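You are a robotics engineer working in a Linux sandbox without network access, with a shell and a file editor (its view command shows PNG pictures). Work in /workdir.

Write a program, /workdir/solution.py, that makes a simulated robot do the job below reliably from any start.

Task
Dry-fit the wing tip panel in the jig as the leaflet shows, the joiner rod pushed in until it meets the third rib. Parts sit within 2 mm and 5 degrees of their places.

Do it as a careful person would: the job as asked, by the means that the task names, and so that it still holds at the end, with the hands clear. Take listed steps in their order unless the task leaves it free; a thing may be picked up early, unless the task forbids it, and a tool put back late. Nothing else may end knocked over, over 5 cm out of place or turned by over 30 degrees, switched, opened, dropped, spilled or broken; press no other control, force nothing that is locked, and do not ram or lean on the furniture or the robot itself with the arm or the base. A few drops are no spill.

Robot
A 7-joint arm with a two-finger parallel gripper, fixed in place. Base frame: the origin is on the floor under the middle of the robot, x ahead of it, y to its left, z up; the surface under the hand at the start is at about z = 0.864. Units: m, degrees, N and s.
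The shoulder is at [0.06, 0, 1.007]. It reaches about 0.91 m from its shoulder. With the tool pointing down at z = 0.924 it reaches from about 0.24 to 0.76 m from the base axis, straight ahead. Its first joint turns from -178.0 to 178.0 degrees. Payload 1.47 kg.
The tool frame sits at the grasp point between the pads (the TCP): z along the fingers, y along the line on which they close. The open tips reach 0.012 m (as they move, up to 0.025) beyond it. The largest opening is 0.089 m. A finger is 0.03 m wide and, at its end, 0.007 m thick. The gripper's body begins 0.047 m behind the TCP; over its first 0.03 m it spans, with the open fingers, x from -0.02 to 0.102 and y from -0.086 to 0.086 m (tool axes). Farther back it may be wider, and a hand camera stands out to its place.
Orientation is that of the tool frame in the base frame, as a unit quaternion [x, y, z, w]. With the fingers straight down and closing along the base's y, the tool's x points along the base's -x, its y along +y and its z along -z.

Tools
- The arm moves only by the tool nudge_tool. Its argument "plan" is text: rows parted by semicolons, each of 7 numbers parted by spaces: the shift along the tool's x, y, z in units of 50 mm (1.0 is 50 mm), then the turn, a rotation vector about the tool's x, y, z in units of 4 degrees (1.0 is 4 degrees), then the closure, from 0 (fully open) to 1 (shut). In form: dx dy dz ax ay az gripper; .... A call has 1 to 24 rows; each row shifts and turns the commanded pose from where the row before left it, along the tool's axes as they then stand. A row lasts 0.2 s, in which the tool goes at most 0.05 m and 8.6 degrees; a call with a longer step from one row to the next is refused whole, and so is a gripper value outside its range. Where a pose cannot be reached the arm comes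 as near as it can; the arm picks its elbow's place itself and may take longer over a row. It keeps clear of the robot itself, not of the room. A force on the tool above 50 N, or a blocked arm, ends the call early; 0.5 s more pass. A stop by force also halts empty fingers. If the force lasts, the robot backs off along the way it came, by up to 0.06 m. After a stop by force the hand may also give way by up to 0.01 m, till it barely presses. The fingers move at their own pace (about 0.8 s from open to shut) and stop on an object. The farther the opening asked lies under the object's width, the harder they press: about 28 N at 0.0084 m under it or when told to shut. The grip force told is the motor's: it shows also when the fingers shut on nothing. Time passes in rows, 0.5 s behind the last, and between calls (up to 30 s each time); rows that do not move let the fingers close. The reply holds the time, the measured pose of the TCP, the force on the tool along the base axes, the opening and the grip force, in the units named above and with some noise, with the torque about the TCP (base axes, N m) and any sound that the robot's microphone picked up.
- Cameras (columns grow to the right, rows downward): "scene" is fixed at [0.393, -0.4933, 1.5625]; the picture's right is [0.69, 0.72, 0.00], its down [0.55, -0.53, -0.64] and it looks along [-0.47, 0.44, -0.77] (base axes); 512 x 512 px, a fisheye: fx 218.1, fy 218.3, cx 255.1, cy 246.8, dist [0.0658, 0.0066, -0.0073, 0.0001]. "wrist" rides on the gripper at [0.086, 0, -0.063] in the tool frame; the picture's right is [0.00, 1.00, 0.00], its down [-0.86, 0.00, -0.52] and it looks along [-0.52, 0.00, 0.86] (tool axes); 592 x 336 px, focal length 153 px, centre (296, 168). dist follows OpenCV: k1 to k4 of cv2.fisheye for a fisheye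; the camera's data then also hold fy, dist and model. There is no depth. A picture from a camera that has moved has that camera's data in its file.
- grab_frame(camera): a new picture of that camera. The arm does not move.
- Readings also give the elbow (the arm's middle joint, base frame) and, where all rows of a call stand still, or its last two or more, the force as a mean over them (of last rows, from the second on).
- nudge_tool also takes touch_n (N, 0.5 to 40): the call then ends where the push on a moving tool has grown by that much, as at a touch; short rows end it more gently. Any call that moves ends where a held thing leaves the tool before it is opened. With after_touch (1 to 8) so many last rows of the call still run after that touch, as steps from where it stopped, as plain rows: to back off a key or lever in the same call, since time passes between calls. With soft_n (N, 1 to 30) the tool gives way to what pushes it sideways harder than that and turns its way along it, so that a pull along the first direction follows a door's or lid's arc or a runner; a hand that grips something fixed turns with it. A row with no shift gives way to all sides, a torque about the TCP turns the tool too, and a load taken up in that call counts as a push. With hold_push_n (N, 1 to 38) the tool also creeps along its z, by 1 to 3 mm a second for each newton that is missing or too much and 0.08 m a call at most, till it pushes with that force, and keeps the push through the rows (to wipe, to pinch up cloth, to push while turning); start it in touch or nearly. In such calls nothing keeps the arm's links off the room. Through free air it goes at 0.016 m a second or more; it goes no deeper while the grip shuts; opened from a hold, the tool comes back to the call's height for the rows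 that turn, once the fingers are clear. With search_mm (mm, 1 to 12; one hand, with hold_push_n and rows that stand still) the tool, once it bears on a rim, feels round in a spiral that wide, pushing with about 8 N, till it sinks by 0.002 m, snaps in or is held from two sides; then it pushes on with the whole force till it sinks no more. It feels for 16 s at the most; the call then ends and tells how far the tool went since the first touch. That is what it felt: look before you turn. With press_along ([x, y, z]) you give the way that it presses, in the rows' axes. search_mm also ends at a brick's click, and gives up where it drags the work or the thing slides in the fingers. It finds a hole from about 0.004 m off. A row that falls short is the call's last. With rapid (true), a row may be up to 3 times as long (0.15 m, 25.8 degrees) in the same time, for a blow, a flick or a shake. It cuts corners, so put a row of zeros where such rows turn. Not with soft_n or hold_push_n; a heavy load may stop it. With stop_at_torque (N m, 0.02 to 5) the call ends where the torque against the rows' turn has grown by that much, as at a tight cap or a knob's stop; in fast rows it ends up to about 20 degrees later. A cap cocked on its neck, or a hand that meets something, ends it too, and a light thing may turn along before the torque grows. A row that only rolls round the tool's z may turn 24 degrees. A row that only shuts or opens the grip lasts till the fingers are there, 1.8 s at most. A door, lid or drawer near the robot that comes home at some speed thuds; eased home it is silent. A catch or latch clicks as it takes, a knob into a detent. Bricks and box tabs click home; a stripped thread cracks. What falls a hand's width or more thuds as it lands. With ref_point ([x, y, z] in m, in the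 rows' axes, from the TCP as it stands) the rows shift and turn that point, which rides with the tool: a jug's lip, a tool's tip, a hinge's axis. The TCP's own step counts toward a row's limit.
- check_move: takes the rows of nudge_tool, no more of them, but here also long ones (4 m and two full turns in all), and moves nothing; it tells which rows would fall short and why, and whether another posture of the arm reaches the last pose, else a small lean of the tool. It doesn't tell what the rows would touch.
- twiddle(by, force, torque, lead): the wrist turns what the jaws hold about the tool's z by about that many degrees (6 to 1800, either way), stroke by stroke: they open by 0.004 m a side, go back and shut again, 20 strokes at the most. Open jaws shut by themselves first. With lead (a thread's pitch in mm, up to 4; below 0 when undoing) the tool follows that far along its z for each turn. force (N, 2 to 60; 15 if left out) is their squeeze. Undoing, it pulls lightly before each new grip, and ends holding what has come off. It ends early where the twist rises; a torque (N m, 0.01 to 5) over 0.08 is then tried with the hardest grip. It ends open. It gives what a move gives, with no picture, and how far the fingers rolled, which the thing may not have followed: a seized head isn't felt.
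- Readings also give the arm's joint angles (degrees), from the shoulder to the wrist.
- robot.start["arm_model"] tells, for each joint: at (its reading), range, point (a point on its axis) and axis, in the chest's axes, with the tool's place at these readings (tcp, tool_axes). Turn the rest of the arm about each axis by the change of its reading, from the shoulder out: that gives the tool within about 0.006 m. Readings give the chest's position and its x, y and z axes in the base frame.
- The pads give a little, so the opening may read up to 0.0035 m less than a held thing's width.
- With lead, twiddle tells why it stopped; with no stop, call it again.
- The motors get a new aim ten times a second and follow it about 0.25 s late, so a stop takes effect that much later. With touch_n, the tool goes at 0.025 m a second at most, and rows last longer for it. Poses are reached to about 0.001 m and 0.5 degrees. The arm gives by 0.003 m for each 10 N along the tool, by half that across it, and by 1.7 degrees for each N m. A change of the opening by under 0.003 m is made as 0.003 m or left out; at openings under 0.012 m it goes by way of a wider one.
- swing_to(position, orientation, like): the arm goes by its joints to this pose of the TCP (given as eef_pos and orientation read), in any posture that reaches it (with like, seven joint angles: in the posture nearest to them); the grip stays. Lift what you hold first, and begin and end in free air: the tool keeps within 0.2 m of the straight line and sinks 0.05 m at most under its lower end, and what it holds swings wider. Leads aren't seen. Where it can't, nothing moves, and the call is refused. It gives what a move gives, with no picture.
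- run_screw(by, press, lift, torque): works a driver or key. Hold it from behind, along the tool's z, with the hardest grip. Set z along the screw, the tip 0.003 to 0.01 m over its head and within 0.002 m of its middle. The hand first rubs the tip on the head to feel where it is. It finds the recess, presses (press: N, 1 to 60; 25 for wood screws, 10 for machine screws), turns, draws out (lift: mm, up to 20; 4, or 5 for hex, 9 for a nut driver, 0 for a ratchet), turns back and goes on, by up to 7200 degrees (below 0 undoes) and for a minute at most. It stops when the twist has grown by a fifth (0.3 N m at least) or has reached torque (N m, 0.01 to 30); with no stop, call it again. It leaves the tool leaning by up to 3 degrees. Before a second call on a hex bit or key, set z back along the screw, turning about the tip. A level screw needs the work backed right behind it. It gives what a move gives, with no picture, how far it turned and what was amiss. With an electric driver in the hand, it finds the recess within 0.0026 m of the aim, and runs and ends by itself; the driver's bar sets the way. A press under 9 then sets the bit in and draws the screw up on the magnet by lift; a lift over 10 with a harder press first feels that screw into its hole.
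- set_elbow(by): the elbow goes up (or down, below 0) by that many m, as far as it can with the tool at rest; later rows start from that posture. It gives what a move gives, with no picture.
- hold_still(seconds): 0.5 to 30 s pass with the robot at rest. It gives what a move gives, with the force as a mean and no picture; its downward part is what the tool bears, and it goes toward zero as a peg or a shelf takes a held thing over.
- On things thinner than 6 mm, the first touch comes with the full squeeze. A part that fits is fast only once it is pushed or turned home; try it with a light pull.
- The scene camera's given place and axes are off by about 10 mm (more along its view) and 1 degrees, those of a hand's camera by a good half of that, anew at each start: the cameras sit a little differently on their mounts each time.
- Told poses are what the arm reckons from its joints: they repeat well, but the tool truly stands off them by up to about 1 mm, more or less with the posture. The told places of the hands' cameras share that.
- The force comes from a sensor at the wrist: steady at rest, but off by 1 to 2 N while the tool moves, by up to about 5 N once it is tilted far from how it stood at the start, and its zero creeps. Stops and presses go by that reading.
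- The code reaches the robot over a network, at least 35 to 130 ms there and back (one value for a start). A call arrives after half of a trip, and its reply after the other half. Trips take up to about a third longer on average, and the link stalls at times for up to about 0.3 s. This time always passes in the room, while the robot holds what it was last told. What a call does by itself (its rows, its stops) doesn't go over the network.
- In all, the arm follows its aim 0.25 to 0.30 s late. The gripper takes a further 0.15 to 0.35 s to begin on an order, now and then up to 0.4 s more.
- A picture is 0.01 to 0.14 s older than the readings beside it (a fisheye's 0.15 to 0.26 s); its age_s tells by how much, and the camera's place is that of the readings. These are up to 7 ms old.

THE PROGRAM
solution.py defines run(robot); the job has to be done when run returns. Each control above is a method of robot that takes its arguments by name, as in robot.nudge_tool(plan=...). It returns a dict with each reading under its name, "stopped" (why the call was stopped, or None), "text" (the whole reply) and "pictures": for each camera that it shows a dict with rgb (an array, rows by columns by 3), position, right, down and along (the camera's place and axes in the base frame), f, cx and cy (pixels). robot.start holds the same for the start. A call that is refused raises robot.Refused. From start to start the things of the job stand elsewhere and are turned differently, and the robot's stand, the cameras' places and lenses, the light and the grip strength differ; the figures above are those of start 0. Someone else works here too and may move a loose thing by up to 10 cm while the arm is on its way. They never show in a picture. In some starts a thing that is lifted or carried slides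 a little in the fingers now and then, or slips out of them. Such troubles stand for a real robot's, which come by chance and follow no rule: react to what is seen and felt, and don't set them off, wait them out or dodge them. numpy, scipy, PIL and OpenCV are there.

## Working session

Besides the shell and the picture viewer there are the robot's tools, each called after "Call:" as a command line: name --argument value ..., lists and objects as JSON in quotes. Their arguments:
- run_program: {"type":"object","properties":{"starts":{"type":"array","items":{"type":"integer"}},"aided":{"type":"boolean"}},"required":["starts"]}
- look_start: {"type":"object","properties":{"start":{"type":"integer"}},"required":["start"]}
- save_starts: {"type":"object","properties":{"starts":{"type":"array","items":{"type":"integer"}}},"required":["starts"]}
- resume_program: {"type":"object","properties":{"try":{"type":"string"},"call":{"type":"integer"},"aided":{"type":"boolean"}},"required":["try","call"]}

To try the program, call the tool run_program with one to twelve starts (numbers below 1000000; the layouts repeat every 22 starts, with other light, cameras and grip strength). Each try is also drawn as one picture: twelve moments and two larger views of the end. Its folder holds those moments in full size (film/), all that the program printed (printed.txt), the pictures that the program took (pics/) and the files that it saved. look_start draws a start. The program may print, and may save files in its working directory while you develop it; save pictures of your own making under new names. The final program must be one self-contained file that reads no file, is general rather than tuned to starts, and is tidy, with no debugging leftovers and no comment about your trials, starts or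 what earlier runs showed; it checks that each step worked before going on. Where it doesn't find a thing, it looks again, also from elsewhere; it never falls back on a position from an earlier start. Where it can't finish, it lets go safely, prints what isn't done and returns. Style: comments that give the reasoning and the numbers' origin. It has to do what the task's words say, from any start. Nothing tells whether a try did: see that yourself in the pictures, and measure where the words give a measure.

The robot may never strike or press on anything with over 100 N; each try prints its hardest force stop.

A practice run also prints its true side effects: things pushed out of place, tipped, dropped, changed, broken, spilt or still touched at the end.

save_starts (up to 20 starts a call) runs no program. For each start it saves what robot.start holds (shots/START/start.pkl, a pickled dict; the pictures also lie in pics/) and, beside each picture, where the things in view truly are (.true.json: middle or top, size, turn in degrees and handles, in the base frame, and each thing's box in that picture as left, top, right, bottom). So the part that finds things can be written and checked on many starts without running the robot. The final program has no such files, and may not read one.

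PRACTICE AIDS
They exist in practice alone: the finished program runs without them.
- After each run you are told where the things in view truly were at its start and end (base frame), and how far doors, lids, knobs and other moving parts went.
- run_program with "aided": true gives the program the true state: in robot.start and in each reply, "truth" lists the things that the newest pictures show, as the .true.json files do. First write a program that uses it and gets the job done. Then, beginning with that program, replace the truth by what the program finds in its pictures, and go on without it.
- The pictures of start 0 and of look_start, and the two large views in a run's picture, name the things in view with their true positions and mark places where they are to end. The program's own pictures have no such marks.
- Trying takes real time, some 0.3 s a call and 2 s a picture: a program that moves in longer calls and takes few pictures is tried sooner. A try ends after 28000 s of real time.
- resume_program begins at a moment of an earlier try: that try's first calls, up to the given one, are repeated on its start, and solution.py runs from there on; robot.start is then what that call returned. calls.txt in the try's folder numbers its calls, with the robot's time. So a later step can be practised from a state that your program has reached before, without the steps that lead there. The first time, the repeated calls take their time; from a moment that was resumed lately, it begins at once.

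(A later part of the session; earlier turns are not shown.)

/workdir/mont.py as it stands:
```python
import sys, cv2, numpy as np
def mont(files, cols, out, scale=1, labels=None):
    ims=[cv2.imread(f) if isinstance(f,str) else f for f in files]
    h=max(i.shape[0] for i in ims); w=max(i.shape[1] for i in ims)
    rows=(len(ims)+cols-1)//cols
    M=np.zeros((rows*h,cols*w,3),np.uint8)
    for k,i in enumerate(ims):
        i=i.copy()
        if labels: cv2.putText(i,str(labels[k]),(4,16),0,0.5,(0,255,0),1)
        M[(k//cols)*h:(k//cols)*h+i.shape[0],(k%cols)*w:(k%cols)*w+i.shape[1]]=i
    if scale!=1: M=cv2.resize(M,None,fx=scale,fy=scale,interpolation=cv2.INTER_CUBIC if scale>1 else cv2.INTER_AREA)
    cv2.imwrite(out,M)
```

```bash
cd /workdir; cat src/30_vision.py src/40_arm.py
```

```text
# ---------------------------------------------------------------- seeing

# The hand's frame stands upright between the fingertips, with x toward the camera.
# Nearly shut, the tips reach 25 mm beyond the tool frame, which points down.
TOOL = frame(z=25, roll=180)


def tip_height(opening):
    """How far the fingertips stand over the hand's origin; the fingers swing on an arc."""
    return np.interp(opening, [0, 8, 13, 27, 36, 60, 89], [0.8, -0.1, -0.3, -0.1, 0.5, 4.5, 12.8])


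def hand_shape(opening):
    """Fingers, links and palm, with a margin: what the hand hides from its own camera."""
    inner, tip = opening / 2 - 1, tip_height(opening) - 1.5
    side = [(inner, tip), (inner + 10, tip), (inner + 11, tip + 15), (inner + 17, tip + 20),
            (inner + 22, tip + 40), (95, 66), (95, 90), (inner, 90)]
    return [Prism([(sign * y, z) for y, z in side], 0, -17, 17) for sign in (1, -1)] + [box(-25, 25, -95, 95, 66, 120)]


def ramp(values, low, high):
    return np.clip((values - low) / (high - low), 0, 1)


def sample(image, pixels, method=cv2.INTER_LINEAR):
    pixels = np.clip(pixels, -10, 2000).astype(np.float32)
    return cv2.remap(image, pixels[..., 0], pixels[..., 1], method, borderMode=cv2.BORDER_REPLICATE)


class Camera:
    """The wrist camera's lens, and its place on the hand as told at first and as measured later."""

    def __init__(self, picture, hand):
        self.told = self.mount = inv(hand) @ self.told_pose(picture)
        self.focal = picture["f"]
        self.centre = np.array([picture["cx"], picture["cy"]]) - 0.5     # pixel middles count from 0

    @staticmethod
    def told_pose(picture):
        pose = np.eye(4)
        axes = np.column_stack([picture["right"], picture["down"], picture["along"]])
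        pose[:3, :3] = Rotation.from_matrix(axes).as_matrix()
        pose[:3, 3] = 1000 * np.array(picture["position"])
        return pose


class View:
    """One wrist picture and the pose of the hand that took it."""

    def __init__(self, camera, picture, hand, opening):
        self.camera, self.hand = camera, hand.copy()
        # The camera's axes are told with one more decimal than the tool's quaternion.
        self.hand[:3, :3] = (Camera.told_pose(picture) @ inv(camera.told))[:3, :3]
        self.image = picture["rgb"].astype(np.float32) / 255
        # The lens blurs the light itself, so only in linear values do edges keep their place.
        self.light = self.image ** 2.2
        self.gripper = Body(hand_shape(opening), self.hand)

    @property
    def eye(self):
        return self.hand @ self.camera.mount

    def pixels(self, points):
        local = carry(inv(self.eye), points)
        return local[..., :2] / np.maximum(local[..., 2:], 1e-3) * self.camera.focal + self.camera.centre

    def shows(self, points, bodies=()):
        """Which points lie inside the picture, with neither the hand nor these bodies in the way."""
        pixels = self.pixels(points)
        shown = np.all((pixels > 4) & (pixels < np.array(self.image.shape[1::-1]) - 5), axis=1)
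        for body in (self.gripper, *bodies):
            left = np.flatnonzero(shown)
            back = inv(body.pose)
            starts = carry(back, points[left])
            ways = carry(back, self.eye[:3, 3]) - starts
            ways /= norm(ways, axis=1, keepdims=True)
            for prism in body.shape:
                shown[left[prism.blocks(starts + 0.3 * ways, ways)]] = False
        return shown

    def outline(self, pose, parts, others=(), spacing=2.5):
        """Points on the edges that should show of the parts (bodies within the frame at pose),
        in that frame, and the edges' normals in the picture."""
        edges = []
        for part in parts:
            own = np.vstack([prism.edges for prism in part.shape]) @ part.pose[:3, :3].T
            own[:, :2] += part.pose[:3, 3]
            edges.append(own)
        edges = np.vstack(edges)
        ends = self.pixels(carry(pose, edges[:, :2]))
        counts = np.clip(norm(ends[:, 1] - ends[:, 0], axis=1) / spacing, 0.6, 150).round().astype(int)
        edges = np.repeat(edges, counts, axis=0)
        share = np.concatenate([(np.arange(count) + 0.5) / count for count in counts])
        along = edges[:, 1] - edges[:, 0]
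        points = edges[:, 0] + share[:, None] * along
        facing = np.einsum("nij,nj->ni", edges[:, 2:], carry(inv(pose), self.eye[:3, 3]) - points) > 0
        sharp = np.sum(edges[:, 2] * edges[:, 3], axis=1) < 0.6
        keep = np.flatnonzero((facing[:, 0] != facing[:, 1]) | (facing[:, 0] & sharp))
        placed = [Body(part.shape, pose @ part.pose) for part in parts]
        keep = keep[self.shows(carry(pose, points[keep]), [*placed, *others])]
        points, along = points[keep], along[keep]
        run = self.pixels(carry(pose, points + 0.01 * along)) - self.pixels(carry(pose, points))
        return points, run[:, ::-1] * [-1, 1] / (norm(run, axis=1, keepdims=True) + 1e-12)

    def nearest_edges(self, pixels, normals, reach):
        """How far along each normal the nearest good edge lies (px), and a weight for it."""
        steps = np.arange(-reach - 1, reach + 1.01, 0.25)
        line = pixels[:, None] + steps[:, None] * normals[:, None]
        aside = (normals[:, ::-1] * [-1, 1])[:, None]
        profile = sum(sample(self.light, line + shift * aside, cv2.INTER_CUBIC) for shift in (-0.8, 0, 0.8)) / 3
        # Contrast counts relative to the brightness, since the arm's shadow is deep.
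        bright = np.abs(profile).mean(axis=(1, 2))[:, None] + 1e-3
        contrast = norm(profile[:, 4:] - profile[:, :-4], axis=2) / (bright + 0.2 * np.sqrt(bright))
        before, peak, after, steps = contrast[:, :-2], contrast[:, 1:-1], contrast[:, 2:], steps[3:-3]
        merit = peak * ((peak >= before) & (peak > after)) * np.exp(-(steps / reach) ** 2)
        best = np.arange(len(pixels)), merit.argmax(axis=1)
        bend = np.minimum(before[best] - 2 * peak[best] + after[best], -1e-9)
        offsets = steps[best[1]] + np.clip(0.125 * (before[best] - after[best]) / bend, -0.25, 0.25)
        return offsets, ramp(peak[best], 0.1, 0.4) * (merit[best] > 0)

    def edge_strength(self, pixels, normals):
        """0 to 1: how clearly an edge with that normal runs through each pixel."""
        smooth = cv2.GaussianBlur(self.image, (0, 0), 0.6)
        scale = cv2.blur(self.image.mean(axis=2), (5, 5))[..., None] + 0.2
        dx, dy = (sample(cv2.Sobel(smooth, -1, *way, scale=1 / 8) / scale, pixels) for way in ((1, 0), (0, 1)))
        nx, ny = normals.astype(np.float32).T[..., None]
        clear = np.maximum(norm(dx * nx + dy * ny, axis=-1) - norm(dy * nx - dx * ny, axis=-1), 0)
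        return clear / (clear + 0.12)


def alone(shape):
    return [Body(shape, np.eye(4))]


def slopes(function, count):
    """The function's value at zero and its derivatives there, on a last axis."""
    value = function(np.zeros(count))
    return value, np.stack([(function(step) - value) / 0.01 for step in 0.01 * np.eye(count)], axis=-1)


def robust_step(residuals, jacobian, weights, scale, sigma, prior):
    """One weighted least squares step that outliers hardly pull on. The unknowns stand at
    prior and are held to zero with the spreads in sigma. Also gives the spreads that are left."""
    hold = 1 / np.maximum(sigma, 1e-4) ** 2
    step = np.zeros(len(hold))
    for _ in range(6):
        # An edge point is good to about 0.4 px, as neighbours share their errors.
        trust = weights / (1 + ((residuals - jacobian @ step) / scale) ** 2) / 0.4 ** 2
        matrix = jacobian.T @ (trust[:, None] * jacobian) + np.diag(hold)
        step = np.linalg.solve(matrix, jacobian.T @ (trust * residuals) - hold * prior)
    return step, np.sqrt(np.diag(inv(matrix)))


Fit = namedtuple("Fit", "pose support spread")


def fit(views, pose, parts, sigma, others=(), reaches=(2, 1.5, 1.25)):
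    """Moves a group of parts till their edges lie on those in the views. Sigma tells how far the
    pose may be off in its own axes; support is the share of the edges that were found."""
    guess, support, spread = pose, 0.0, np.array(sigma, float)
    for reach in reaches:
        found = []
        for view in views:
            points, normals = view.outline(pose, parts, others)
            if len(points):
                pixels, jacobian = slopes(lambda six: view.pixels(carry(pose @ twist(six), points)), 6)
                found.append((*view.nearest_edges(pixels, normals, reach), np.einsum("ni,nij->nj", normals, jacobian)))
        if sum(len(entry[0]) for entry in found) < 8:
            return Fit(guess, 0.0, np.array(sigma, float))
        offsets, weights, jacobian = map(np.concatenate, zip(*found))
        step, spread = robust_step(offsets, jacobian, weights, reach / 3, sigma, untwist(inv(guess) @ pose))
        pose = pose @ twist(step)
        support = np.mean((np.abs(offsets - jacobian @ step) < 0.7) & (weights > 0.2))
    return Fit(pose, support, spread)


def comb(view, pose, parts, spans, steps, others=()):
    """Tries every pose on a grid round the given one, spans to either side in its own six axes.
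    Gives the pose whose edges lie best on the picture's, and how well they do."""
    points, normals = view.outline(pose, parts, others)
    if len(points) < 8:
        return pose, 0.0
    every = len(points) // 350 + 1
    points, normals = points[::every], normals[::every]
    axes = [np.arange(-np.ceil(span / step), np.ceil(span / step) + 1) * step
            for span, step in zip(spans, np.broadcast_to(steps, 6))]
    grid = np.stack(np.meshgrid(*axes), axis=-1).reshape(-1, 6)
    scores = []
    for some in np.array_split(grid, len(grid) // 1500 + 1):
        turned = points @ Rotation.from_rotvec(some[:, 3:], degrees=True).as_matrix().transpose(0, 2, 1)
        scores.append(view.edge_strength(view.pixels(carry(pose, turned + some[:, None, :3])), normals).mean(axis=1))
    scores = np.concatenate(scores)
    return pose @ twist(grid[scores.argmax()]), scores.max()


class Map:
    """What a view shows of a level plane, as if seen from straight above."""
    CELL = 2.5

    def __init__(self, view, middle, radius):
        self.middle = np.array(middle, float)
        ticks = np.arange(-int(radius / self.CELL), int(radius / self.CELL) + 1) * self.CELL
        self.points = self.middle + np.stack(np.meshgrid(ticks, ticks, [0.0]), axis=-1)[:, :, 0]
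        self.shown = view.shows(self.points.reshape(-1, 3)).reshape(len(ticks), -1)
        self.rgb = sample(cv2.GaussianBlur(view.image, (0, 0), 0.5), view.pixels(self.points))

    def patches(self, likeness, length, width, count=3):
        """The best places for a rectangle that is alike inside and unlike round its rim, as
        (contrast, pose), with the pose's x along the length."""
        likeness = (likeness * self.shown).astype(np.float32)
        size, hub = likeness.shape, (len(likeness) // 2,) * 2
        inner = np.array([int(length / self.CELL) | 1, int(width / self.CELL) | 1])
        outer = inner + 10
        best, heading = np.full(size, -1.0), np.zeros(size)
        for yaw in range(0, 180, 3):
            turn = cv2.getRotationMatrix2D(hub, yaw, 1)
            turned = cv2.warpAffine(likeness, turn, size)
            inside, around = (cv2.boxFilter(turned, -1, cells.tolist(), normalize=False, borderType=cv2.BORDER_CONSTANT)
                              for cells in (inner, outer))
            contrast = inside / inner.prod() - (around - inside) / (outer.prod() - inner.prod())
            contrast = cv2.warpAffine(contrast, turn, size, flags=cv2.INTER_LINEAR | cv2.WARP_INVERSE_MAP)
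            heading[contrast > best] = yaw
            best = np.maximum(best, contrast)
        found = []
        for _ in range(count):
            cell = np.unravel_index(best.argmax(), size)
            found.append((best[cell], frame(*self.points[cell], heading[cell])))
            best[norm(self.points - self.points[cell], axis=2) < 0.6 * length] = -1
        return found


def blueness(rgb):
    """Blue over red: about 0.35 for the bench, 0.6 for balsa, 1 for paper and 1.3 for the stands."""
    return rgb[..., 2] / (rgb[..., 0] + 0.01)


def paper_white(rgb):
    return ramp(blueness(rgb), 0.72, 0.85) * ramp(rgb.min(axis=-1), 0.3, 0.5)


def stand_blue(rgb):
    """Grey-blue, with the gaps filled where ribs or sticks lie on it."""
    blue = cv2.blur(ramp(blueness(rgb), 1.0, 1.15) * ramp(rgb[..., 2], 0.12, 0.2), (2, 2))
    return cv2.morphologyEx(blue, cv2.MORPH_CLOSE, cv2.getStructuringElement(cv2.MORPH_ELLIPSE, (13, 13)))


def balsa_pale(rgb):
    return ramp(blueness(rgb), 0.42, 0.6) * ramp(-blueness(rgb), -0.9, -0.78) * ramp(rgb[..., 0], 0.2, 0.5)


def calibrate(camera, views, seen, height):
    """Measures the camera's mount from views of the jig with the hand turned different
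    ways. Seen holds the jig's pose as each view has it, height is the plan's as the fingertips
    felt it. Gives the jig's pose."""
    marks = []
    for view, pose in zip(views, seen):
        points, normals = view.outline(pose, alone(JIG))
        pixels = view.pixels(carry(pose, points))
        offsets, weights = view.nearest_edges(pixels, normals, 1.25)
        marks.append((points, normals, pixels + offsets[:, None] * normals, weights))
    mount, jig = camera.mount, level(seen[-1], height)

    def places(unknowns):
        camera.mount = mount @ twist(unknowns[:6])
        result = []
        for view, (points, normals, found, _), slip in zip(views, marks, unknowns[12:].reshape(-1, 6)):
            pose = view.hand @ twist(slip) @ inv(view.hand) @ jig @ twist(unknowns[6:12])
            result.append(np.sum((view.pixels(carry(pose, points)) - found) * normals, axis=1))
        return np.concatenate(result)

    # The mount is off by some 6 mm and 0.6 degrees, and the arm by about 0.4 mm in each posture.
    sigma = np.r_[[8] * 3, [1] * 3, 20, 20, 0.15, 0.2, 0.2, 5, np.tile([0.4] * 3 + [0.12] * 3, len(views))]
    weights, unknowns = np.concatenate([mark[3] for mark in marks]), np.zeros(len(sigma))
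    for scale in (30, 3, 0.5, 0.4):
        misses, jacobian = slopes(lambda change: places(unknowns + change), len(sigma))
        unknowns = unknowns + robust_step(-misses, jacobian, weights, scale, sigma, unknowns)[0]
    if np.median(np.abs(places(unknowns))) > 0.5:
        raise Trouble("the views of the jig do not agree")
    return jig @ twist(unknowns[6:12])


# ---------------------------------------------------------------- moving

SHOULDER = np.array([60.0, 0.0])
FULL_OPENING = 88.8


def bearing(pose):
    """The direction from the shoulder to a pose."""
    x, y = pose[:2, 3] - SHOULDER
    return np.degrees(np.arctan2(y, x))


def wrist_turn(pose):
    """The hand's heading against the arm's; the last joint follows it, and ends at 175 degrees."""
    return wrap(angles(pose)[0] - bearing(pose))


def spare_reach(pose):
    """What is left of the arm's length. By the arm model, the wrist lies 272 mm behind the fingertips
    and 76 mm nearer the shoulder, and upper arm and forearm make 649 mm."""
    up = pose[:3, 2]
    out = pose[:3, 3] + 272 * up - [*SHOULDER, 1007]
    across = out - (out @ up) * up
    return 649 - norm(out - 76 * across / norm(across))


def leaning(pose, swivel=None, least=0):
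    """The pose, tilted back as far as it takes to reach it: about the y axis of the swivel frame,
    or else about the fingertips and straight toward the robot."""
    swivel = frame(*pose[:3, 3], bearing(pose)) if swivel is None else swivel
    for lean in range(least, 36):
        tilted = swivel @ frame(pitch=-lean) @ inv(swivel) @ pose
        if spare_reach(tilted) > 12:
            break
    return tilted


def above(pose, height):
    return frame(z=height) @ pose


class Arm:
    """Moves the hand frame. Rows count from the commanded pose, so that is kept as the aim."""

    def __init__(self, robot):
        self.robot = robot
        self.closure = 0.0
        self.note(robot.start)
        self.aim = self.pose
        self.camera = Camera(robot.start["pictures"]["wrist"], self.pose)

    def note(self, reply):
        tool = np.eye(4)
        tool[:3, :3] = Rotation.from_quat(reply["orientation"]).as_matrix()
        tool[:3, 3] = 1000 * np.array(reply["eef_pos"])
        self.pose = tool @ inv(TOOL)
        self.opening = 1000 * reply["grip_width"]
        self.force = np.array(reply["contact_force"], float)
        self.torque = np.array(reply["torque"], float)
        self.reply = reply

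    def look(self):
        picture = self.robot.grab_frame(camera="wrist")["pictures"]["wrist"]
        return View(self.camera, picture, self.pose, self.opening)

    def way_to(self, goal, stride):
        """Poses along the straight line. The wrist turns the way round that avoids its stop, and the
        lean is carried over apart from that turn, so that it keeps pointing at the robot."""
        start, end = (np.r_[pose[:3, 3], untwist(pose @ inv(level(pose)))[3:], angles(pose)[0]] for pose in (self.aim, goal))
        end[6] = start[6] + wrap(bearing(goal) - bearing(self.aim)) + wrist_turn(goal) - wrist_turn(self.aim)
        count = int(max(norm(end[:3] - start[:3]) / stride, norm(end[3:] - start[3:]) / 8)) + 1
        return [twist(step[:6]) @ frame(yaw=step[6]) for step in np.linspace(start, end, count + 1)[1:]]

    def plan(self, poses):
        rows = []
        for before, after in zip([self.aim, *poses], poses):
            row = untwist(inv(before @ TOOL) @ after @ TOOL) / [50, 50, 50, 4, 4, 4]
            rows.append(" ".join(f"{value:.5f}" for value in (*row, self.closure)))
        return "; ".join(rows)

    def follow(self, poses, **options):
        """Runs through the poses, one row each. Tells why the robot stopped early, if it did."""
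        for first in range(0, len(poses), 24):
            some = poses[first:first + 24]
            self.note(self.robot.nudge_tool(plan=self.plan(some), **options))
            if self.reply["stopped"]:
                # The hand gives way after a stop, so only its place tells where the commanded pose is now.
                self.aim = min([self.aim, *some], key=lambda pose: norm(pose[:3, 3] - self.pose[:3, 3])).copy()
                self.aim[:3, 3] = self.pose[:3, 3]
                return self.reply["stopped"]
            self.aim = some[-1]
        return None

    def go(self, goal, stride=40):
        """A move through free air. What it misses by tells how far the aim had drifted."""
        for _ in range(2):
            stopped = self.follow(self.way_to(goal, stride))
            miss = untwist(inv(goal) @ self.pose)
            if not stopped and norm(miss[:3]) < 2.5 and norm(miss[3:]) < 1.5:
                return
            if stopped:
                break
            self.square_up()
        raise Trouble(f"the arm did not get through ({stopped or 'out of reach'})")

    def swing(self, goal, like=None):
        """A move by the joints, as a rule into the posture with the elbow up and the wrist unwound."""
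        tool = goal @ TOOL
        like = like or [bearing(goal), 10, 0, 90, 0, 80, -wrist_turn(goal)]
        self.note(self.robot.swing_to(position=(tool[:3, 3] / 1000).tolist(), like=[float(angle) for angle in like],
                                      orientation=Rotation.from_matrix(tool[:3, :3]).as_quat().tolist()))
        self.aim = self.pose if self.reply["stopped"] else goal

    def square_up(self):
        """Each touch leaves some doubt about the commanded pose. A swing on the spot sets it anew."""
        self.swing(self.pose, self.reply["joint angles"])

    def rise(self, z, stride=40):
        if self.aim[2, 3] < z - 0.5:
            self.go(leaning(above(self.aim, z - self.aim[2, 3])), stride)

    def travel(self, goal, clear):
        """Up to a clear height, across and down; the way up is saved if the hand is over the goal already."""
        if norm((goal - self.aim)[:2, 3]) > 12 or norm(untwist(inv(goal) @ self.aim)[3:]) > 5:
            self.rise(clear)
        self.go(leaning(above(goal, max(min(clear, self.aim[2, 3]) - goal[2, 3], 0))))
        if self.aim[2, 3] > goal[2, 3] + 0.5 and self.feel(goal, 6, 20):
            raise Trouble("the hand met something on its way down")

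    def feel(self, goal, force, stride=5):
        """Moves till the push has grown by that force; tells whether it met something."""
        return bool(self.follow(self.way_to(goal, stride), touch_n=force))

    def set_opening(self, opening):
        self.closure = float(np.clip(1 - opening / FULL_OPENING, 0, 1))

    def grip(self, opening):
        """Works the fingers with the arm at rest."""
        self.set_opening(opening)
        self.follow([self.aim] * 3)
```

```bash
cd /workdir; cat src/50_job.py
```

```text
# ---------------------------------------------------------------- the job

class Job:
    def __init__(self, robot):
        self.arm = Arm(robot)
        self.first_view = View(self.arm.camera, robot.start["pictures"]["wrist"], self.arm.pose, self.arm.opening)
        self.jig = None
        self.bench = BENCH_Z
        self.white = None                # the plan's colour in this camera
        self.stands = {}                 # the stands' poses as last seen, by name
        self.waiting = list(PARTS)       # parts that are still on their stands
        self.fitted = []                 # bodies in the jig's frame
        self.source = None               # the hand's pose where it took what it holds

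    def jig_candidates(self):
        """White patches of the plan's size, from where the arm starts and then from all round."""
        arm, view = self.arm, self.first_view
        for turn in (0, 0, 50, -100, 150, -200):
            if view is None:
                arm.swing(frame(*SHOULDER, BENCH_Z + 300, bearing(self.first_view.hand) + turn) @ frame(400))
                view = arm.look()
            plane = Map(view, [*SHOULDER, BENCH_Z + BOARD], 900)
            for contrast, pose in plane.patches(paper_white(plane.rgb), 330, 190, count=2):
                if contrast > 0.35 and norm(pose[:2, 3] - SHOULDER) < 750:
                    yield pose
            view = None

    def find_jig(self):
        arm = self.arm
        for rough in self.jig_candidates():
            arm.swing(frame(*rough[:2, 3], rough[2, 3] + 200, bearing(rough)) @ frame(-50))
            view = arm.look()
            plane = Map(view, rough[:3, 3], 330)
            rough = plane.patches(paper_white(plane.rgb), 330, 190)[0][1]
            # The blocks on the plan tell the root end from the tip.
            seen = max((self.spot_jig(view, rough @ frame(yaw=yaw), 3) for yaw in (0, 180)), key=lambda f: f.support)
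            if seen.support > 0.55:
                return view, seen.pose
        raise Trouble("the jig is nowhere to be seen")

    def spot_jig(self, view, rough, turn):
        pose, _ = comb(view, rough, alone(JIG), (12, 12, 12, 0, 0, turn), (1.5, 1.5, 3, 1, 1, 1))
        return fit([view], pose, alone(JIG), (5, 5, 5, 1, 1, 1), reaches=(3, 2, 1.5, 1.25))

    def survey(self):
        """Finds the jig, feels its height and measures the camera on it."""
        arm = self.arm
        view, rough = self.find_jig()
        views, seen = [view], [rough]
        rough = level(rough)
        arm.set_opening(0)
        for x, y, z, yaw in ((0, -10, 70, 0), (0, -10, 70, 180), (0, -10, 70, 90), (50, 0, 25, 90)):
            arm.go(rough @ frame(x, y, z, yaw))
            views.append(arm.look())
            found = self.spot_jig(views[-1], rough, 1)
            if found.support < 0.5:
                raise Trouble("the jig was lost from sight")
            seen.append(found.pose)
        if not arm.feel(rough @ frame(50, 0, -15, 90), 1.5):
            raise Trouble("the fingertips did not meet the plan")
        height = arm.pose[2, 3] + tip_height(arm.opening)
        self.jig = level(calibrate(arm.camera, views, seen, height))
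        self.bench = height - BOARD
        self.white = np.median(Map(views[0], self.jig[:3, 3], 60).rgb, axis=(0, 1))
        arm.rise(height + 60)
        arm.square_up()

    # ------------------------------------------------------------ finding the parts

    def load(self, stand):
        """A stand with the parts that are still on it."""
        bodies = [Body(part.shape, part.stored) for part in self.waiting if part.stand is stand]
        return bodies + (alone(stand.shape) if stand.shape else [])

    def spot(self, view, stand):
        """The poses at which a view seems to show that stand, the best first."""
        plane = Map(view, [*view.eye[:2, 3], self.bench + stand.height], 350)
        likeness = (stand_blue if stand.shape else balsa_pale)(plane.rgb / self.white)
        known = [(self.jig, (330, 190))] + [(self.stands[other.name], other.extent) for other in STANDS
                                            if other is not stand and other.name in self.stands]
        for pose, extent in known:
            likeness *= np.any(np.abs(carry(inv(pose), plane.points)[..., :2]) > np.divide(extent, 2), axis=-1)
        found = []
        for contrast, patch in plane.patches(likeness, *stand.patch):
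            for yaw in stand.yaws if contrast > 0.12 else ():
                rough = level(patch, self.bench) @ frame(yaw=yaw)
                pose, _ = comb(view, rough, self.load(stand), (18, 30, 0, 0, 0, 12), 2)
                found.append(fit([view], pose, self.load(stand), (4, 4, 0.3, 0.1, 0.1, 3), reaches=(3, 2, 1.5, 1.25)))
        return [seen.pose for seen in sorted(found, key=lambda seen: -seen.support) if seen.support > 0.68]

    def sightings(self, stand):
        """Where a stand may be: where it was seen last, then whatever shows from places round the jig."""
        arm = self.arm
        spots = [self.jig @ frame(x, y) for x, y in
                 ((0, -190), (270, -90), (-270, -130), (-330, -20), (-150, -220), (150, -220), (250, 40), (-430, -130))]
        if stand.name in self.stands:
            yield self.stands[stand.name]
            spots.insert(0, self.stands.pop(stand.name))
        for spot in spots:
            arm.set_opening(FULL_OPENING)
            arm.travel(leaning(frame(*spot[:2, 3], self.bench + 170, bearing(spot)) @ frame(-50)), self.bench + CLEAR)
            yield from self.spot(arm.look(), stand)[:2]

    def grip_on(self, part, pose):
        """The hand's pose on a part. The rod is taken by its nearer end. The tip block may lie any way
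        round and far off; it is then taken low, with the camera outward, to be set down again nearer."""
        if part is JOINER_ROD:
            return leaning(max((pose @ frame(yaw=yaw) @ part.grip for yaw in (0, 180)), key=spare_reach))
        grip = pose @ part.grip
        if part is BLOCK and (spare_reach(grip) < 12 or abs(wrist_turn(grip)) > 150):
            grip = min((pose @ frame(0, -10, 14, yaw) for yaw in (90, -90)), key=lambda grip: abs(wrist_turn(grip)))
        return leaning(grip)

    def which_way(self, rough):
        """Seen along its length the block looks much the same from either end, so it is looked at from the side."""
        arm = self.arm
        arm.set_opening(0)
        sides = (rough @ frame(0, 0, CLEAR, yaw) for yaw in (0, 180))
        arm.travel(leaning(min(sides, key=lambda hand: abs(wrist_turn(hand)))), self.bench + CLEAR)
        view, block = arm.look(), alone(TIP_BLOCK)
        ways = (comb(view, rough @ turn, block, (9, 12, 0, 0, 0, 4), 1.5)[0] for turn in (frame(), frame(0, -7, 0, 180)))
        return max((fit([view], way, block, (3, 3, 1, 0.2, 0.2, 2)) for way in ways), key=lambda seen: seen.support)

    def locate(self, part):
        """Brings the hand over a part. Gives the view from there, and the stand's and the part's pose in it."""
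        arm, load = self.arm, self.load(part.stand)
        for rough in self.sightings(part.stand):
            if part is BLOCK:
                seen = self.which_way(rough)
                print('   flips', seen.support)
                if seen.support < 0.7:
                    continue
                rough = level(seen.pose, rough[2, 3])
            arm.set_opening(part.width + part.play)
            arm.travel(leaning(above(self.grip_on(part, rough @ part.stored), 45)), self.bench + CLEAR)
            view = arm.look()
            pose, _ = comb(view, rough, load, (8, 8, 0, 0, 0, 3), 1)
            stand = fit([view], pose, load, (3, 3, 1, 0.2, 0.2, 1))
            print(part.name, 'stand', six(inv(rough) @ stand.pose), stand.support)
            if stand.support > 0.6:
                self.stands[part.stand.name] = level(stand.pose, rough[2, 3])
                others = [Body(body.shape, stand.pose @ body.pose) for body in load if body.pose is not part.stored]
                pose, _ = comb(view, stand.pose @ part.stored, alone(part.shape), (3, 1, 0, 0, 0, 0), 0.5, others)
                seen = fit([view], pose, alone(part.shape), (1, 1, 0.3, 0.3, 0.2, 0.5), others)
                print('   part', six(inv(stand.pose @ part.stored) @ seen.pose), seen.support)
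                if seen.support > 0.35:
                    return view, stand.pose, level(seen.pose)
        raise Trouble(f"the {part.name} is nowhere to be seen")

    def sort_ribs(self):
        """The ribs in the order of their stations: the two bored ones, which are dark, come first."""
        view, holder, _ = self.locate(HELD_RIBS[1])
        # Green over red on a rib's back is 0.7 for the dark plywood and 0.8 for balsa, in light or shade.
        back = np.linspace([0, 30, 19], [0, 60, 10.2], 20)
        colours = [np.median(sample(view.image, view.pixels(carry(holder @ rib.stored, back))[None])[0], axis=0) / self.white
                   for rib in HELD_RIBS]
        order = np.argsort([green / red for red, green, _ in colours])
        return [HELD_RIBS[slot] for slot in (*sorted(order[:2]), *sorted(order[2:]))]

    # ------------------------------------------------------------ taking and letting go

    def holds(self, part):
        """The pads give by up to 0.6 mm on these parts, and the ribs differ by as much."""
        return self.arm.closure == 1 and abs(self.arm.opening - part.width) < 1.5

    def take(self, part, pose):
        """Takes a part that lies at that pose and lifts it clear. Gives its pose in the hand, or None for a miss."""
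        arm = self.arm
        grip = self.grip_on(part, pose)
        if part is JOINER_ROD and (inv(pose) @ grip)[0, 3] > 0:
            pose = pose @ frame(yaw=180)
        arm.set_opening(part.width + part.play)
        arm.travel(leaning(above(grip, 28)), self.bench + CLEAR)
        if not arm.feel(grip, 3):
            arm.grip(0)
        print('   grip', arm.opening, arm.force, six(inv(grip) @ arm.pose), 'on part', six(inv(pose) @ grip))
        if not self.holds(part):
            self.release(part)
            return None
        # The jaws centre the part and square it; its place along and between them stays as it lay.
        hold = inv(pose) @ arm.pose
        square = frame(yaw=90 * round(angles(hold)[0] / 90))
        hold = inv(square) @ hold
        self.source = arm.aim
        arm.go(leaning(above(arm.aim, 25)), 8)
        arm.rise(self.bench + CLEAR)
        return inv(square @ frame(hold[0, 3], 0, hold[2, 3], pitch=angles(hold)[1]))

    def pick(self, part):
        """Fetches a part from its stand. If the fingers miss it, it has been moved, and is looked for again."""
        for _ in range(4):
            held = self.take(part, self.locate(part)[2])
            if held is not None:
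                self.waiting = [other for other in self.waiting if other is not part]
                return held
        raise Trouble(f"the fingers did not get hold of the {part.name}")

    def release(self, part):
        self.arm.grip(part.width + part.play)
        self.withdraw()

    def withdraw(self):
        arm = self.arm
        arm.follow(arm.way_to(above(arm.aim, 25), 10))
        arm.square_up()
        arm.rise(self.bench + CLEAR)
```

```bash
cd /workdir; cat src/60_fit.py
```

```text
    # ------------------------------------------------------------ setting parts into the jig

    def jig_in(self, view, loose):
        """The jig as one view has it. The arm's small errors change with its posture, so whatever is
        measured against the jig is taken from the same picture."""
        built = [Body(body.shape, self.jig @ body.pose) for body in self.fitted]
        return fit([view], self.jig, alone(JIG), (1, 1, 0.5, 0.1, 0.1, 0.3), [loose, *built]).pose

    def present(self, part, held, place, height):
        """Holds a part over its place and looks from there. Gives the view, the jig and the part in the hand."""
        arm = self.arm
        arm.travel(leaning(above(self.jig @ place, height) @ inv(held)), self.bench + CLEAR)
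        view = arm.look()
        seen = fit([view], view.hand, [Body(part.shape, held)], (1, 0.4, 0.4, 0.3, 0.4, 0.3))
        jig = self.jig_in(view, Body(part.shape, seen.pose @ held))
        print('   in hand', untwist(inv(view.hand) @ seen.pose), seen.support, arm.opening, 'jig', untwist(inv(self.jig) @ jig))
        return view, level(jig, self.jig[2, 3]), inv(view.hand) @ seen.pose @ held

    def offset(self, goal, held):
        return untwist(inv(goal) @ self.arm.pose @ held)

    def sweep(self, about, move):
        """Bears lightly on what is in the way and slides to and fro, so that an edge drops into its gap.
        Move is a shift and turn in the frame about; the slide ends where the gap's wall stops it."""
        arm = self.arm
        start = above(arm.aim, -1)
        arm.follow([start])
        stopped = arm.follow([about @ twist(share * move) @ inv(about) @ start
                              for share in (0.5, 1, 0.5, 0, -0.5, -1, -0.5, 0)], touch_n=4)
        print('      sweep', move, bool(stopped), about[:3, :3].T @ arm.force)

    def seat(self, goal, held, moves, within, probe=(0, 0, 0), tilt=frame()):
        """Lowers a held part to its goal. Where it stops short, it is swept by one of the moves after the other.
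        Tells whether the probe point got within that height of its place."""
        arm = self.arm
        for move in (*moves, None):
            touched = arm.feel(goal @ level(inv(goal) @ arm.aim @ held, -2) @ tilt @ inv(held), 2, 3)
            height = carry(inv(goal) @ arm.pose @ held, probe)[2] - probe[2]
            print('    down', touched, round(height, 1), self.offset(goal, held), goal[:3, :3].T @ arm.force, goal[:3, :3].T @ arm.torque)
            if height < within:
                return True
            if move is None:
                print('    GAVE UP')
                return False
            self.sweep(goal, move)

    def rub(self, point, moves):
        """Bears on a part's top at that point of the jig with the shut fingertips and rubs it to and fro, so that
        it slides off whatever it rides on. The hand leans, so only the rear edge of the tips bears."""
        arm, spot = self.arm, self.jig @ frame(*point)
        hand = leaning(spot @ frame(0, 7, -tip_height(0), 180), spot @ frame(yaw=90), least=12)
        arm.set_opening(0)
        arm.travel(leaning(above(hand, 14)), self.bench + CLEAR)
        print('   rub', point)
        self.seat(spot, inv(hand) @ spot, moves, -np.inf)
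        self.withdraw()

    def put_spar(self, part, place, held):
        arm = self.arm
        _, jig, held = self.present(part, held, place, 30)
        goal = jig @ place
        # The root post is taller than the stop at the tip, so the spar can be run up to it first.
        arm.go(goal @ frame(3, 0, 30) @ inv(held))
        arm.feel(goal @ frame(3, 0, 17) @ inv(held), 2)
        arm.feel(goal @ frame(-4, 0, 17) @ inv(held), 1.5)
        print('    post', self.offset(goal, held))
        arm.follow([goal @ frame(self.offset(goal, held)[0] + 0.6, 0, 17) @ inv(held)])
        return self.seat(goal, held, [2 * ALONG, 2 * ACROSS, 3 * ALONG, 3 * ACROSS], 3)

    def put_edge(self, part, place, held):
        arm = self.arm
        # Front edge first: tilted like that it comes down behind the front guides with its tail still high.
        tilt = frame(0, -11.5, 2.2, roll=7) @ frame(0, 13)
        _, jig, held = self.present(part, held, place @ tilt, 12)
        goal = jig @ place @ level(tilt)
        arm.go(above(jig @ place @ tilt, 10) @ inv(held))
        self.seat(goal, held, [2.5 * ALONG] * 2, 1, tilt=frame(roll=7))
        arm.feel(jig @ frame(0, -5) @ inv(jig) @ arm.aim, 4)
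        print('    guides', self.offset(goal, held), goal[:3, :3].T @ arm.force, goal[:3, :3].T @ arm.torque)
        return True

    def put_rib(self, part, place, held):
        arm, station = self.arm, place[0, 3]
        view, jig, held = self.present(part, held, place, 26)
        # Spar and trailing edge have some play, so the rib is aimed at slot and notch as they lie.
        others = [Body(part.shape, view.hand @ held), Body(JIG, jig)] + [Body(b.shape, jig @ b.pose) for b in self.fitted[2:]]
        spar, edge = (fit([view], jig @ body.pose, alone(body.shape), (0.6, 0.3, 0.2, 0.2, 0.05, 0.15), others)
                      for body in self.fitted[:2])
        slot, notch = carry(inv(jig) @ spar.pose, [station, 0, 0]), carry(inv(jig) @ edge.pose, [station, -10, 0])
        print('   slot', slot - [station, SPAR_Y, 0], spar.support, 'notch', notch - [station, 62.3, 0], edge.support)
        goal = jig @ frame(*slot[:2], 0, -np.degrees(np.arctan2(*(notch - slot)[:2])))
        held = held @ frame(0, SPAR_Y - RIB_Y)
        # The tail is kept up till the slot is on the spar: dragged to and fro it would tip the trailing edge over.
        raised = frame(roll=2.5)
        arm.go(above(goal, 24) @ raised @ inv(held))
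        if not self.seat(goal, held, [2 * ACROSS, 2 * ALONG, 3 * ACROSS, 3 * ALONG], 5.5, tilt=raised):
            return False
        self.seat(goal, held, [1.5 * ROUND, 2.5 * ROUND], 5, probe=(0, 97, 0))
        return True

    def put_block(self, part, place, held):
        arm = self.arm
        _, jig, held = self.present(part, held, frame(2) @ place, 34)
        goal = jig @ place @ frame(0, SPAR_Y - RIB_Y)
        held = held @ frame(0, SPAR_Y - RIB_Y)
        # It passes the last rib's crown at a distance, and closes up to it over the spar.
        arm.go(goal @ frame(2, 0, 34) @ inv(held))
        arm.feel(goal @ frame(2, 0, 23) @ inv(held), 2)
        arm.feel(goal @ frame(0, 0, 21) @ inv(held), 2)
        # One finger comes down on that rib, which leaves the block to slide the rest of the way.
        rest = 27 - inv(held)[2, 3]
        engaged = self.seat(goal, held, [2 * ACROSS, 1.5 * ALONG, 3 * ACROSS, 1.5 * ROUND, 2.5 * ALONG], rest + 1.2)
        arm.follow([above(arm.aim, 1)])
        return engaged

    def put_stick(self, part, place, held):
        _, jig, held = self.present(part, held, place, 22)
        goal = jig @ place
        self.arm.go(above(goal, 14) @ inv(held))
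        return self.seat(goal, held, [2 * ACROSS, 2.5 * ALONG, ROUND, 3 * ACROSS], 2)

    def inspect(self, part, place):
        """Looks at a part that was set into the jig. Gives its pose there, and how far that is off its place."""
        arm, shape = self.arm, alone(part.shape)
        # Ribs and block lie crosswise and show their height only from the side, which is free toward the tip.
        crosswise = part.shape in (RIB, TIP_BLOCK)
        x, y = place[:2, 3] + [70 * crosswise, 10]
        arm.travel(leaning(self.jig @ frame(x, min(y, -10), CLEAR - BOARD, 90)), self.bench + CLEAR)
        view = arm.look()
        jig = self.jig_in(view, Body(part.shape, self.jig @ place))
        others = [Body(JIG, jig)] + [Body(body.shape, jig @ body.pose) for body in self.fitted]
        sigma = (0.5, 0.7, 1.5, 1, 1.5, 0.4) if crosswise else (1, 0.7, 1.5, 4 if part is EDGE else 0.1, 0.6, 0.3)
        corners = np.vstack([prism.edges[:, 0] for prism in part.shape])

        def misfit(seen):
            return np.abs(carry(inv(jig) @ seen.pose, corners) - carry(place, corners)).max()

        seen = fit([view], jig @ place, shape, sigma, others)
        print('   inspect', untwist(inv(jig @ place) @ seen.pose), seen.support, misfit(seen))
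        if seen.support < 0.75 or misfit(seen) > 1.5 or True:
            spans, steps = ((1, 3, 7, 5, 0, 2), 1) if crosswise else ((3, 3, 6, 10 * (part is EDGE), 2, 0), (1.5, 1, 1.5, 5, 0.5, 1))
            other = fit([view], comb(view, above(jig @ place, 5), shape, spans, steps, others)[0], shape, sigma, others)
            print('    combed', untwist(inv(jig @ place) @ other.pose), other.support, misfit(other))
            if other.support > seen.support + 0.05:
                seen = other
        return inv(jig) @ seen.pose, misfit(seen) if seen.support > 0.45 else np.inf

    def install(self, part, place, put, rubs=()):
        """Fetches a part, puts it in and checks it. One that sits wrong is rubbed home, if it has
        points for that, or else taken up and put in again."""
        held = self.fetch_block() if part is BLOCK else self.pick(part)
        for attempt in range(6):
            if held is not None:
                # Let go too high a part may fall over, so it gets a second try in the same grip.
                if not put(part, place, held) and attempt % 2 == 0:
                    self.withdraw()
                    continue
                self.release(part)
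            pose, misfit = self.inspect(part, place)
            if misfit < 2.2:
                self.fitted.append(Body(part.shape, place))
                return
            held = None
            if rubs and misfit < 7:
                for point, moves in rubs:
                    self.rub(point, moves)
            else:
                held = self.take(part, self.jig @ level(pose))
        raise Trouble(f"the {part.name} does not go into its place")

    def fetch_block(self):
        """If the block could not be taken by its crown where it lay, it is taken afresh on the floor
        of the emptied rib holder, which is free and within easy reach."""
        arm, held = self.arm, self.pick(BLOCK)
        if norm(untwist(held @ BLOCK.grip)) < 4:
            return held
        rests = (self.stands[RIBS.name] @ frame(0, -6, 7.7, yaw) for yaw in (90, -90))
        rest = max(rests, key=lambda pose: (inv(self.jig) @ pose @ inv(held))[0, 0])
        arm.travel(above(rest, 20) @ inv(held), self.bench + CLEAR)
        arm.feel(above(rest, -8) @ inv(held), 2)
        print('    staged', self.offset(rest, held))
        self.release(BLOCK)
        self.stands[BARE.name] = rest
        self.waiting.append(BLOCK)
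        return self.pick(BLOCK)

    def thread(self, line, held, face, pivot):
        """Feeds the rod's tip through the bore in the rib with that face, pecking round its rim if need be."""
        arm = self.arm
        start = line @ frame(face - 68) @ inv(held)
        for peck in range(40):
            y, z = 0.5 * np.sqrt(peck) * np.array([np.cos(2.4 * peck), np.sin(2.4 * peck)])
            lever = face - pivot
            swivel = line @ frame(pivot)
            aside = swivel @ frame(yaw=np.degrees(y / lever), pitch=-np.degrees(z / lever)) @ inv(swivel)
            arm.follow(arm.way_to(aside @ start, 5))
            touched = arm.feel(aside @ line @ frame(face - 65 + 7) @ inv(held), 2)
            print('    peck', round(y, 1), round(z, 1), touched, untwist(inv(line) @ arm.pose @ held @ frame(65)) - [face, 0, 0, 0, 0, 0], line[:3, :3].T @ arm.force)
            if (inv(line) @ arm.pose @ held @ frame(65))[0, 3] > face + 4:
                return
        raise Trouble("the rod does not find the bore")

    def fit_rod(self):
        arm, part = self.arm, JOINER_ROD
        held = self.pick(part)
        # The rod is round, so the hand can lean about it to reach the far end of the jig.
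        first = self.jig @ frame(-202, *BORE)
        roll = angles(inv(first) @ leaning(above(first, 10) @ inv(held), above(first, 10) @ frame(yaw=90)) @ held)[2]
        print('   roll', roll)
        view, jig, held = self.present(part, held, frame(-202, *BORE, roll=roll), 5)
        line = jig @ frame(0, *BORE)
        held = held @ frame(roll=-roll)
        self.thread(line, held, -126.5, -255)
        arm.feel(arm.aim @ held @ frame(40) @ inv(held), 3)
        self.thread(line, held, -76.5, -125)
        arm.feel(arm.aim @ held @ frame(-180 - (inv(line) @ arm.pose)[0, 3]) @ inv(held), 3)
        print('    fed', six(inv(line) @ arm.pose @ held @ frame(65)))
        arm.grip(22)
        arm.go(line @ frame(-28) @ inv(line) @ arm.aim, 10)
        arm.grip(0)
        pusher = leaning(line @ frame(-208, 4, -6), line @ frame(-208, 0, 0, 90))
        arm.go(pusher)
        arm.feel(line @ frame(41) @ inv(line) @ pusher, 3)
        print('    pushed', six(inv(line) @ arm.pose @ frame(15.7)))
        arm.go(line @ frame(-12) @ inv(line) @ arm.aim, 10)
        self.withdraw()
        self.inspect(part, frame(-91.5, *BORE))
```

View /workdir/start0/pics/000_scene.png

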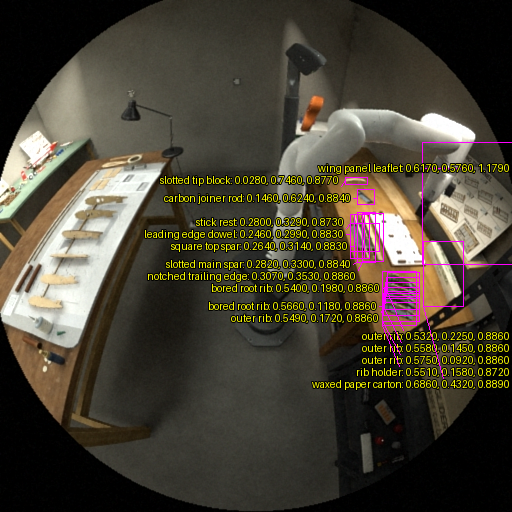

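```bash
cd /workdir; cat dev/lib.py; cat dev/track.py dev/slips.py dev/grep.sh; ls dev exp runs; ls runs/025_start13
```

```text
# offline access to the program's parts
import sys, glob, pickle, json, time
sys.path.insert(0,'/workdir')
from mont import mont
exec(compile(''.join(open(_f).read() for _f in sorted(glob.glob('/workdir/src/[1-7]*.py'))),'src','exec'))
np.set_printoptions(precision=2,suppress=True,linewidth=170)
def old(run,k,cam=None):
    d=pickle.load(open(glob.glob(f'/workdir/runs/{run}*/*_{k:02d}.pkl')[0],'rb'))
    T=np.eye(4); T[:3,:3]=d['R']; T[:3,3]=d['eef']*1000; hand=T@inv(TOOL)
    if cam is None: cam=Camera(d,hand)
    return View(cam,d,hand,d['w']*1000)
class FakeRobot:
    def __init__(s,n): s.start=pickle.load(open(f'/workdir/shots/{n}/start.pkl','rb'))
def paint(view,groups=(),scale=2,gamma=.7,others=()):
    im=cv2.resize(view.image[...,::-1],None,fx=scale,fy=scale,interpolation=cv2.INTER_CUBIC); im=(255*np.clip(im,0,1)**gamma).astype(np.uint8)
    cols=[(0,255,0),(255,0,255),(255,255,0),(0,0,255),(0,255,255)]
    for k,(pose,parts) in enumerate(groups):
        p,n=view.outline(pose,parts,others,1.5)
        for q in (view.pixels(carry(pose,p))+.5)*scale-.5: im[int(round(q[1])),int(round(q[0]))]=cols[k%5]
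    return im
def six(p): return np.r_[p[:3,3],angles(p)]
def runlog(run,start):
    d=glob.glob(f'/workdir/runs/{run:03d}_start{start}')[0]; L=pickle.load(open(d+'/log.pkl','rb')); L['dir']=d
    L['files']=sorted(f for f in glob.glob(d+'/pics/*_wrist.png') if not f.endswith('000_wrist.png')); return L
def getview(L,k,cam=None):
    e=L['views'][k]; f=L['files'][k]; pic=json.load(open(f[:-3]+'json')); pic['rgb']=cv2.imread(f)[...,::-1].copy()
    if cam is None:
        cam=Camera(pic,e['hand']); cam.told,cam.mount,cam.focal,cam.centre=e['told'],e['mount'],e['focal'],e['centre']
    return View(cam,pic,e['hand'],e['opening'])
def dimfit(items,par,build,prior=1.0,sigma=(1,1,1,.3,.3,.3),reaches=(2,1.5,1.25,1.25),others=()):
    """items: list of [view,pose]; build(par)->parts. Fits the dims and each view's pose."""
    keys=list(par); p0=np.array([par[k] for k in keys],float); x=p0.copy(); G=[it[1] for it in items]
    def E(x):
        out=[]
        for part in build(dict(zip(keys,x))): out.append(carry(part.pose,np.vstack([q.edges[:,:2] for q in part.shape])))
        return np.vstack(out)
    pr=np.array([prior.get(k,1.0) if isinstance(prior,dict) else prior for k in keys])
    for reach in reaches:
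        parts=build(dict(zip(keys,x))); E0=E(x); dE=np.stack([(E(x+.01*e)-E0)/.01 for e in np.eye(len(x))],-1)
        n=len(x); N=n+6*len(items); H=np.zeros((N,N)); b=np.zeros(N); res=[]
        for i,it in enumerate(items):
            v=it[0]; it[1]=fit([v],it[1],parts,sigma,others,reaches=(reach,)).pose; pose=it[1]
            P,nr=v.outline(pose,parts,others)
            d=E0[:,1]-E0[:,0]; t=np.clip(np.einsum('nej,ej->ne',P[:,None]-E0[None,:,0],d)/((d*d).sum(1)+1e-9),0,1)
            k=norm(E0[None,:,0]+t[...,None]*d-P[:,None],axis=2).argmin(1); t=t[np.arange(len(P)),k][:,None,None]
            px,J6=slopes(lambda s:v.pixels(carry(pose@twist(s),P)),6); J6=np.einsum('ni,nij->nj',nr,J6)
            Jd=np.einsum('nj,njk->nk',J6[:,:3],(1-t)*dE[k,0]+t*dE[k,1]); o,w=v.nearest_edges(px,nr,reach); res.append(o[w>.3])
            w=w/(1+(o/(reach/3))**2)/.4**2; J=np.c_[Jd,J6]; ix=np.r_[:n,n+6*i:n+6*i+6]
            H[np.ix_(ix,ix)]+=J.T@(w[:,None]*J); b[ix]+=J.T@(w*o)
            h=1/np.array(sigma)**2; H[ix[n:],ix[n:]]+=h; b[ix[n:]]-=h*untwist(inv(G[i])@pose)
        H[range(n),range(n)]+=1/pr**2; b[:n]-=(x-p0)/pr**2; s=np.linalg.solve(H,b); x+=s[:n]
        for i,it in enumerate(items): it[1]=it[1]@twist(s[n+6*i:n+6*i+6])
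    print('mad',1.48*np.median(np.abs(np.concatenate(res))))
    r=dict(zip(keys,x)); print({k:round(float(v),2) for k,v in r.items()}); return r
def survey3():
    V=[old('006',0)]; cam=V[0].camera; V+=[old('006',k,cam) for k in range(1,61)]
    J=frame(267,523,880,-45); seen=[fit([v],comb(v,J,alone(JIG),(9,9,6,0,0,0),(1.5,1.5,2,1,1,1))[0],alone(JIG),[5,5,5,1,1,1],reaches=(3,2,1.5,1.25)).pose for v in V[:30]]
    J=calibrate(cam,V[:30],seen,880.3); print(six(J),untwist(inv(cam.told)@cam.mount)); return V,J
def views3():
    m,J=pickle.load(open('/workdir/dev/cal3.pkl','rb')); V=[old('006',0)]; cam=V[0].camera; cam.mount=m
    return V+[old('006',k,cam) for k in range(1,61)],J
def crop(v,im,pose,w=130,h=70,scale=4):
    c=v.pixels(pose[:3,3][None])[0]; x=int(np.clip(c[0]-w/2,0,592-w))*scale; y=int(np.clip(c[1]-h/2,0,336-h))*scale; return im[y:y+h*scale,x:x+w*scale]
def truth(n):
    T={}
    for f in glob.glob(f'/workdir/shots/{n}/pics/*.true.json'):
        for t in json.load(open(f))['things']: T.setdefault(t['name'],t)
    return T
def handof(c):
    T=np.eye(4); T[:3,:3]=Rotation.from_quat(c['orientation']).as_matrix(); T[:3,3]=1000*np.array(c['eef_pos']); return T@inv(TOOL)
# track.py run start name [t0]: prints the true pose of things with that name, in the jig's frame, when it changes
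exec(open('/workdir/dev/lib.py').read())
L=runlog(int(sys.argv[1]),int(sys.argv[2])); J=L['jig']; J0=frame(*J[:2,3],880.3,-45); last=None; t0=float(sys.argv[4]) if sys.argv[4:] else 0
for c in L['calls']:
    T=[t for t in c['truth'] if any(n in t['name'] for n in sys.argv[3].split(','))]
    t=[(t['name'][:6],tuple(carry(inv(J0),1000*np.array(t['centre'])).round(1).tolist()),t['yaw']+45,t['tilt']) for t in T]
    if t!=last and t and c['t']>t0: print(c['t'],six(inv(J)@handof(c)).round(1),c['grip_width'],*t)
    last=t
# slips.py run [starts]: true in-hand drift while carrying, and things that moved by themselves
exec(open('/workdir/dev/lib.py').read())
import os
def carried(L):
    base=None; out=[]; prev={}
    for k,c in enumerate(L['calls']):
        h=handof(c); T=c.get('truth') or []
        closed=c['grasp_force']>8
        if closed and base is None and c['grip_width']>.0015:
            near=[t for t in T if any(w in t['name'] for w in ('spar','edge','rib','block','rod')) and 'holder' not in t['name']]
            def d(t):
                q=carry(inv(h),1000*np.array(t['centre'])); return abs(q[1])*4+abs(q[0])*.3+abs(q[2])*.3
            if near:
                t=min(near,key=d); base=(t['name'],carry(inv(h),1000*np.array(t['centre'])),1000*np.array(t['centre']),t['tilt']); last=base[1]; lastc=base[2]
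        elif base is not None and not closed: base=None
        elif base is not None:
            same=[t for t in T if t['name']==base[0]]
            if not same: continue
            t=min(same,key=lambda t:norm(carry(inv(h),1000*np.array(t['centre']))-last)); q=carry(inv(h),1000*np.array(t['centre']))
            if norm(q-last)>2.2:
                print(f"   call {k} t {c['t']} {base[0]} moved in hand {q-last} total {q-base[1]} tilt {t['tilt']} w {c['grip_width']} hz {h[2,3]:.0f} {str(c['stopped'])[:70]}"); last=q
def moved(L):
    prev={}
    for k,c in enumerate(L['calls']):
        h=handof(c)
        for t in c.get('truth') or []:
            n=t['name']; p=1000*np.array(t['centre'])
            if ' rib' in n or 'yaw' not in t or 'sheet' in n: continue
            if n in prev and norm(p-prev[n][0])>6 and c['grasp_force']<8 and not prev[n][1]: print(f"   call {k} t {c['t']} MOVED {n} by {p-prev[n][0]} yaw {prev[n][2]}->{t['yaw']} hand dist {norm(h[:3,3]-prev[n][0]):.0f}")
            prev[n]=(p,c['grasp_force']>=8,t['yaw'])
run=int(sys.argv[1])
for d in sorted(glob.glob(f'/workdir/runs/{run:03d}_start*'),key=lambda d:int(d.split('start')[1])):
    n=int(d.split('start')[1])
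    if sys.argv[2:] and str(n) not in sys.argv[2:]: continue
    L=runlog(run,n); notes=open(d+'/notes.txt').read()
    print(n, 'last', [l for l in notes.splitlines() if 'KEEP' in l][-1:], 'gave up',notes.count('GAVE UP'),'pecks',notes.count('peck'), notes.strip().splitlines()[-1][:90] if 'Traceback' in notes else '')
    carried(L); moved(L)
#!/bin/bash
# grep.sh run pattern
for d in $(ls -d /workdir/runs/$1_start* | sort -V); do echo "== ${d##*start}"; grep -E "$2" $d/notes.txt | cut -c1-${3:-140}; done
dev:
ba0.py
cal3.pkl
explib.py
geo.py
grep.sh
j1.pkl
j1.py
j2.py
j3.pkl
j3.py
lib.py
p1.py
p2.pkl
p2.py
p3.py
p4.pkl
p4.py
slips.py
track.py

exp:
e1.py
e2.py
e3.py
e4.py
e5.py
e6.py

runs:
002_start1
004_start3
005_start3
006_start3
007_start3
008_start3
009_start3
010_start3
011_start0
011_start1
011_start10
011_start14
011_start17
011_start18
011_start2
011_start20
011_start4
011_start5
011_start8
011_start9
012_start0
012_start20
012_start8
013_start2
014_start0
014_start20
014_start8
015_start8
016_start8
017_start0
017_start8
018_start8
019_start8
020_start8
021_start1
021_start2
021_start3
021_start4
021_start5
021_start6
021_start7
021_start9
022_start1
022_start2
022_start3
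022_start5
022_start6
022_start9
023_start3
024_start0
024_start10
024_start11
024_start12
024_start13
024_start4
024_start7
024_start9
025_start0
025_start10
025_start13
025_start14
calls.txt
film
film.png
log.pkl
notes.txt
pics
printed.txt
solution.py
state_block.pkl
state_cap.pkl
state_edge.pkl
state_nose.pkl
state_rib1.pkl
state_rib2.pkl
state_rib3.pkl
state_rib4.pkl
state_rib5.pkl
state_rib6.pkl
state_rod.pkl
state_sort.pkl
state_spar.pkl
state_survey.pkl
```

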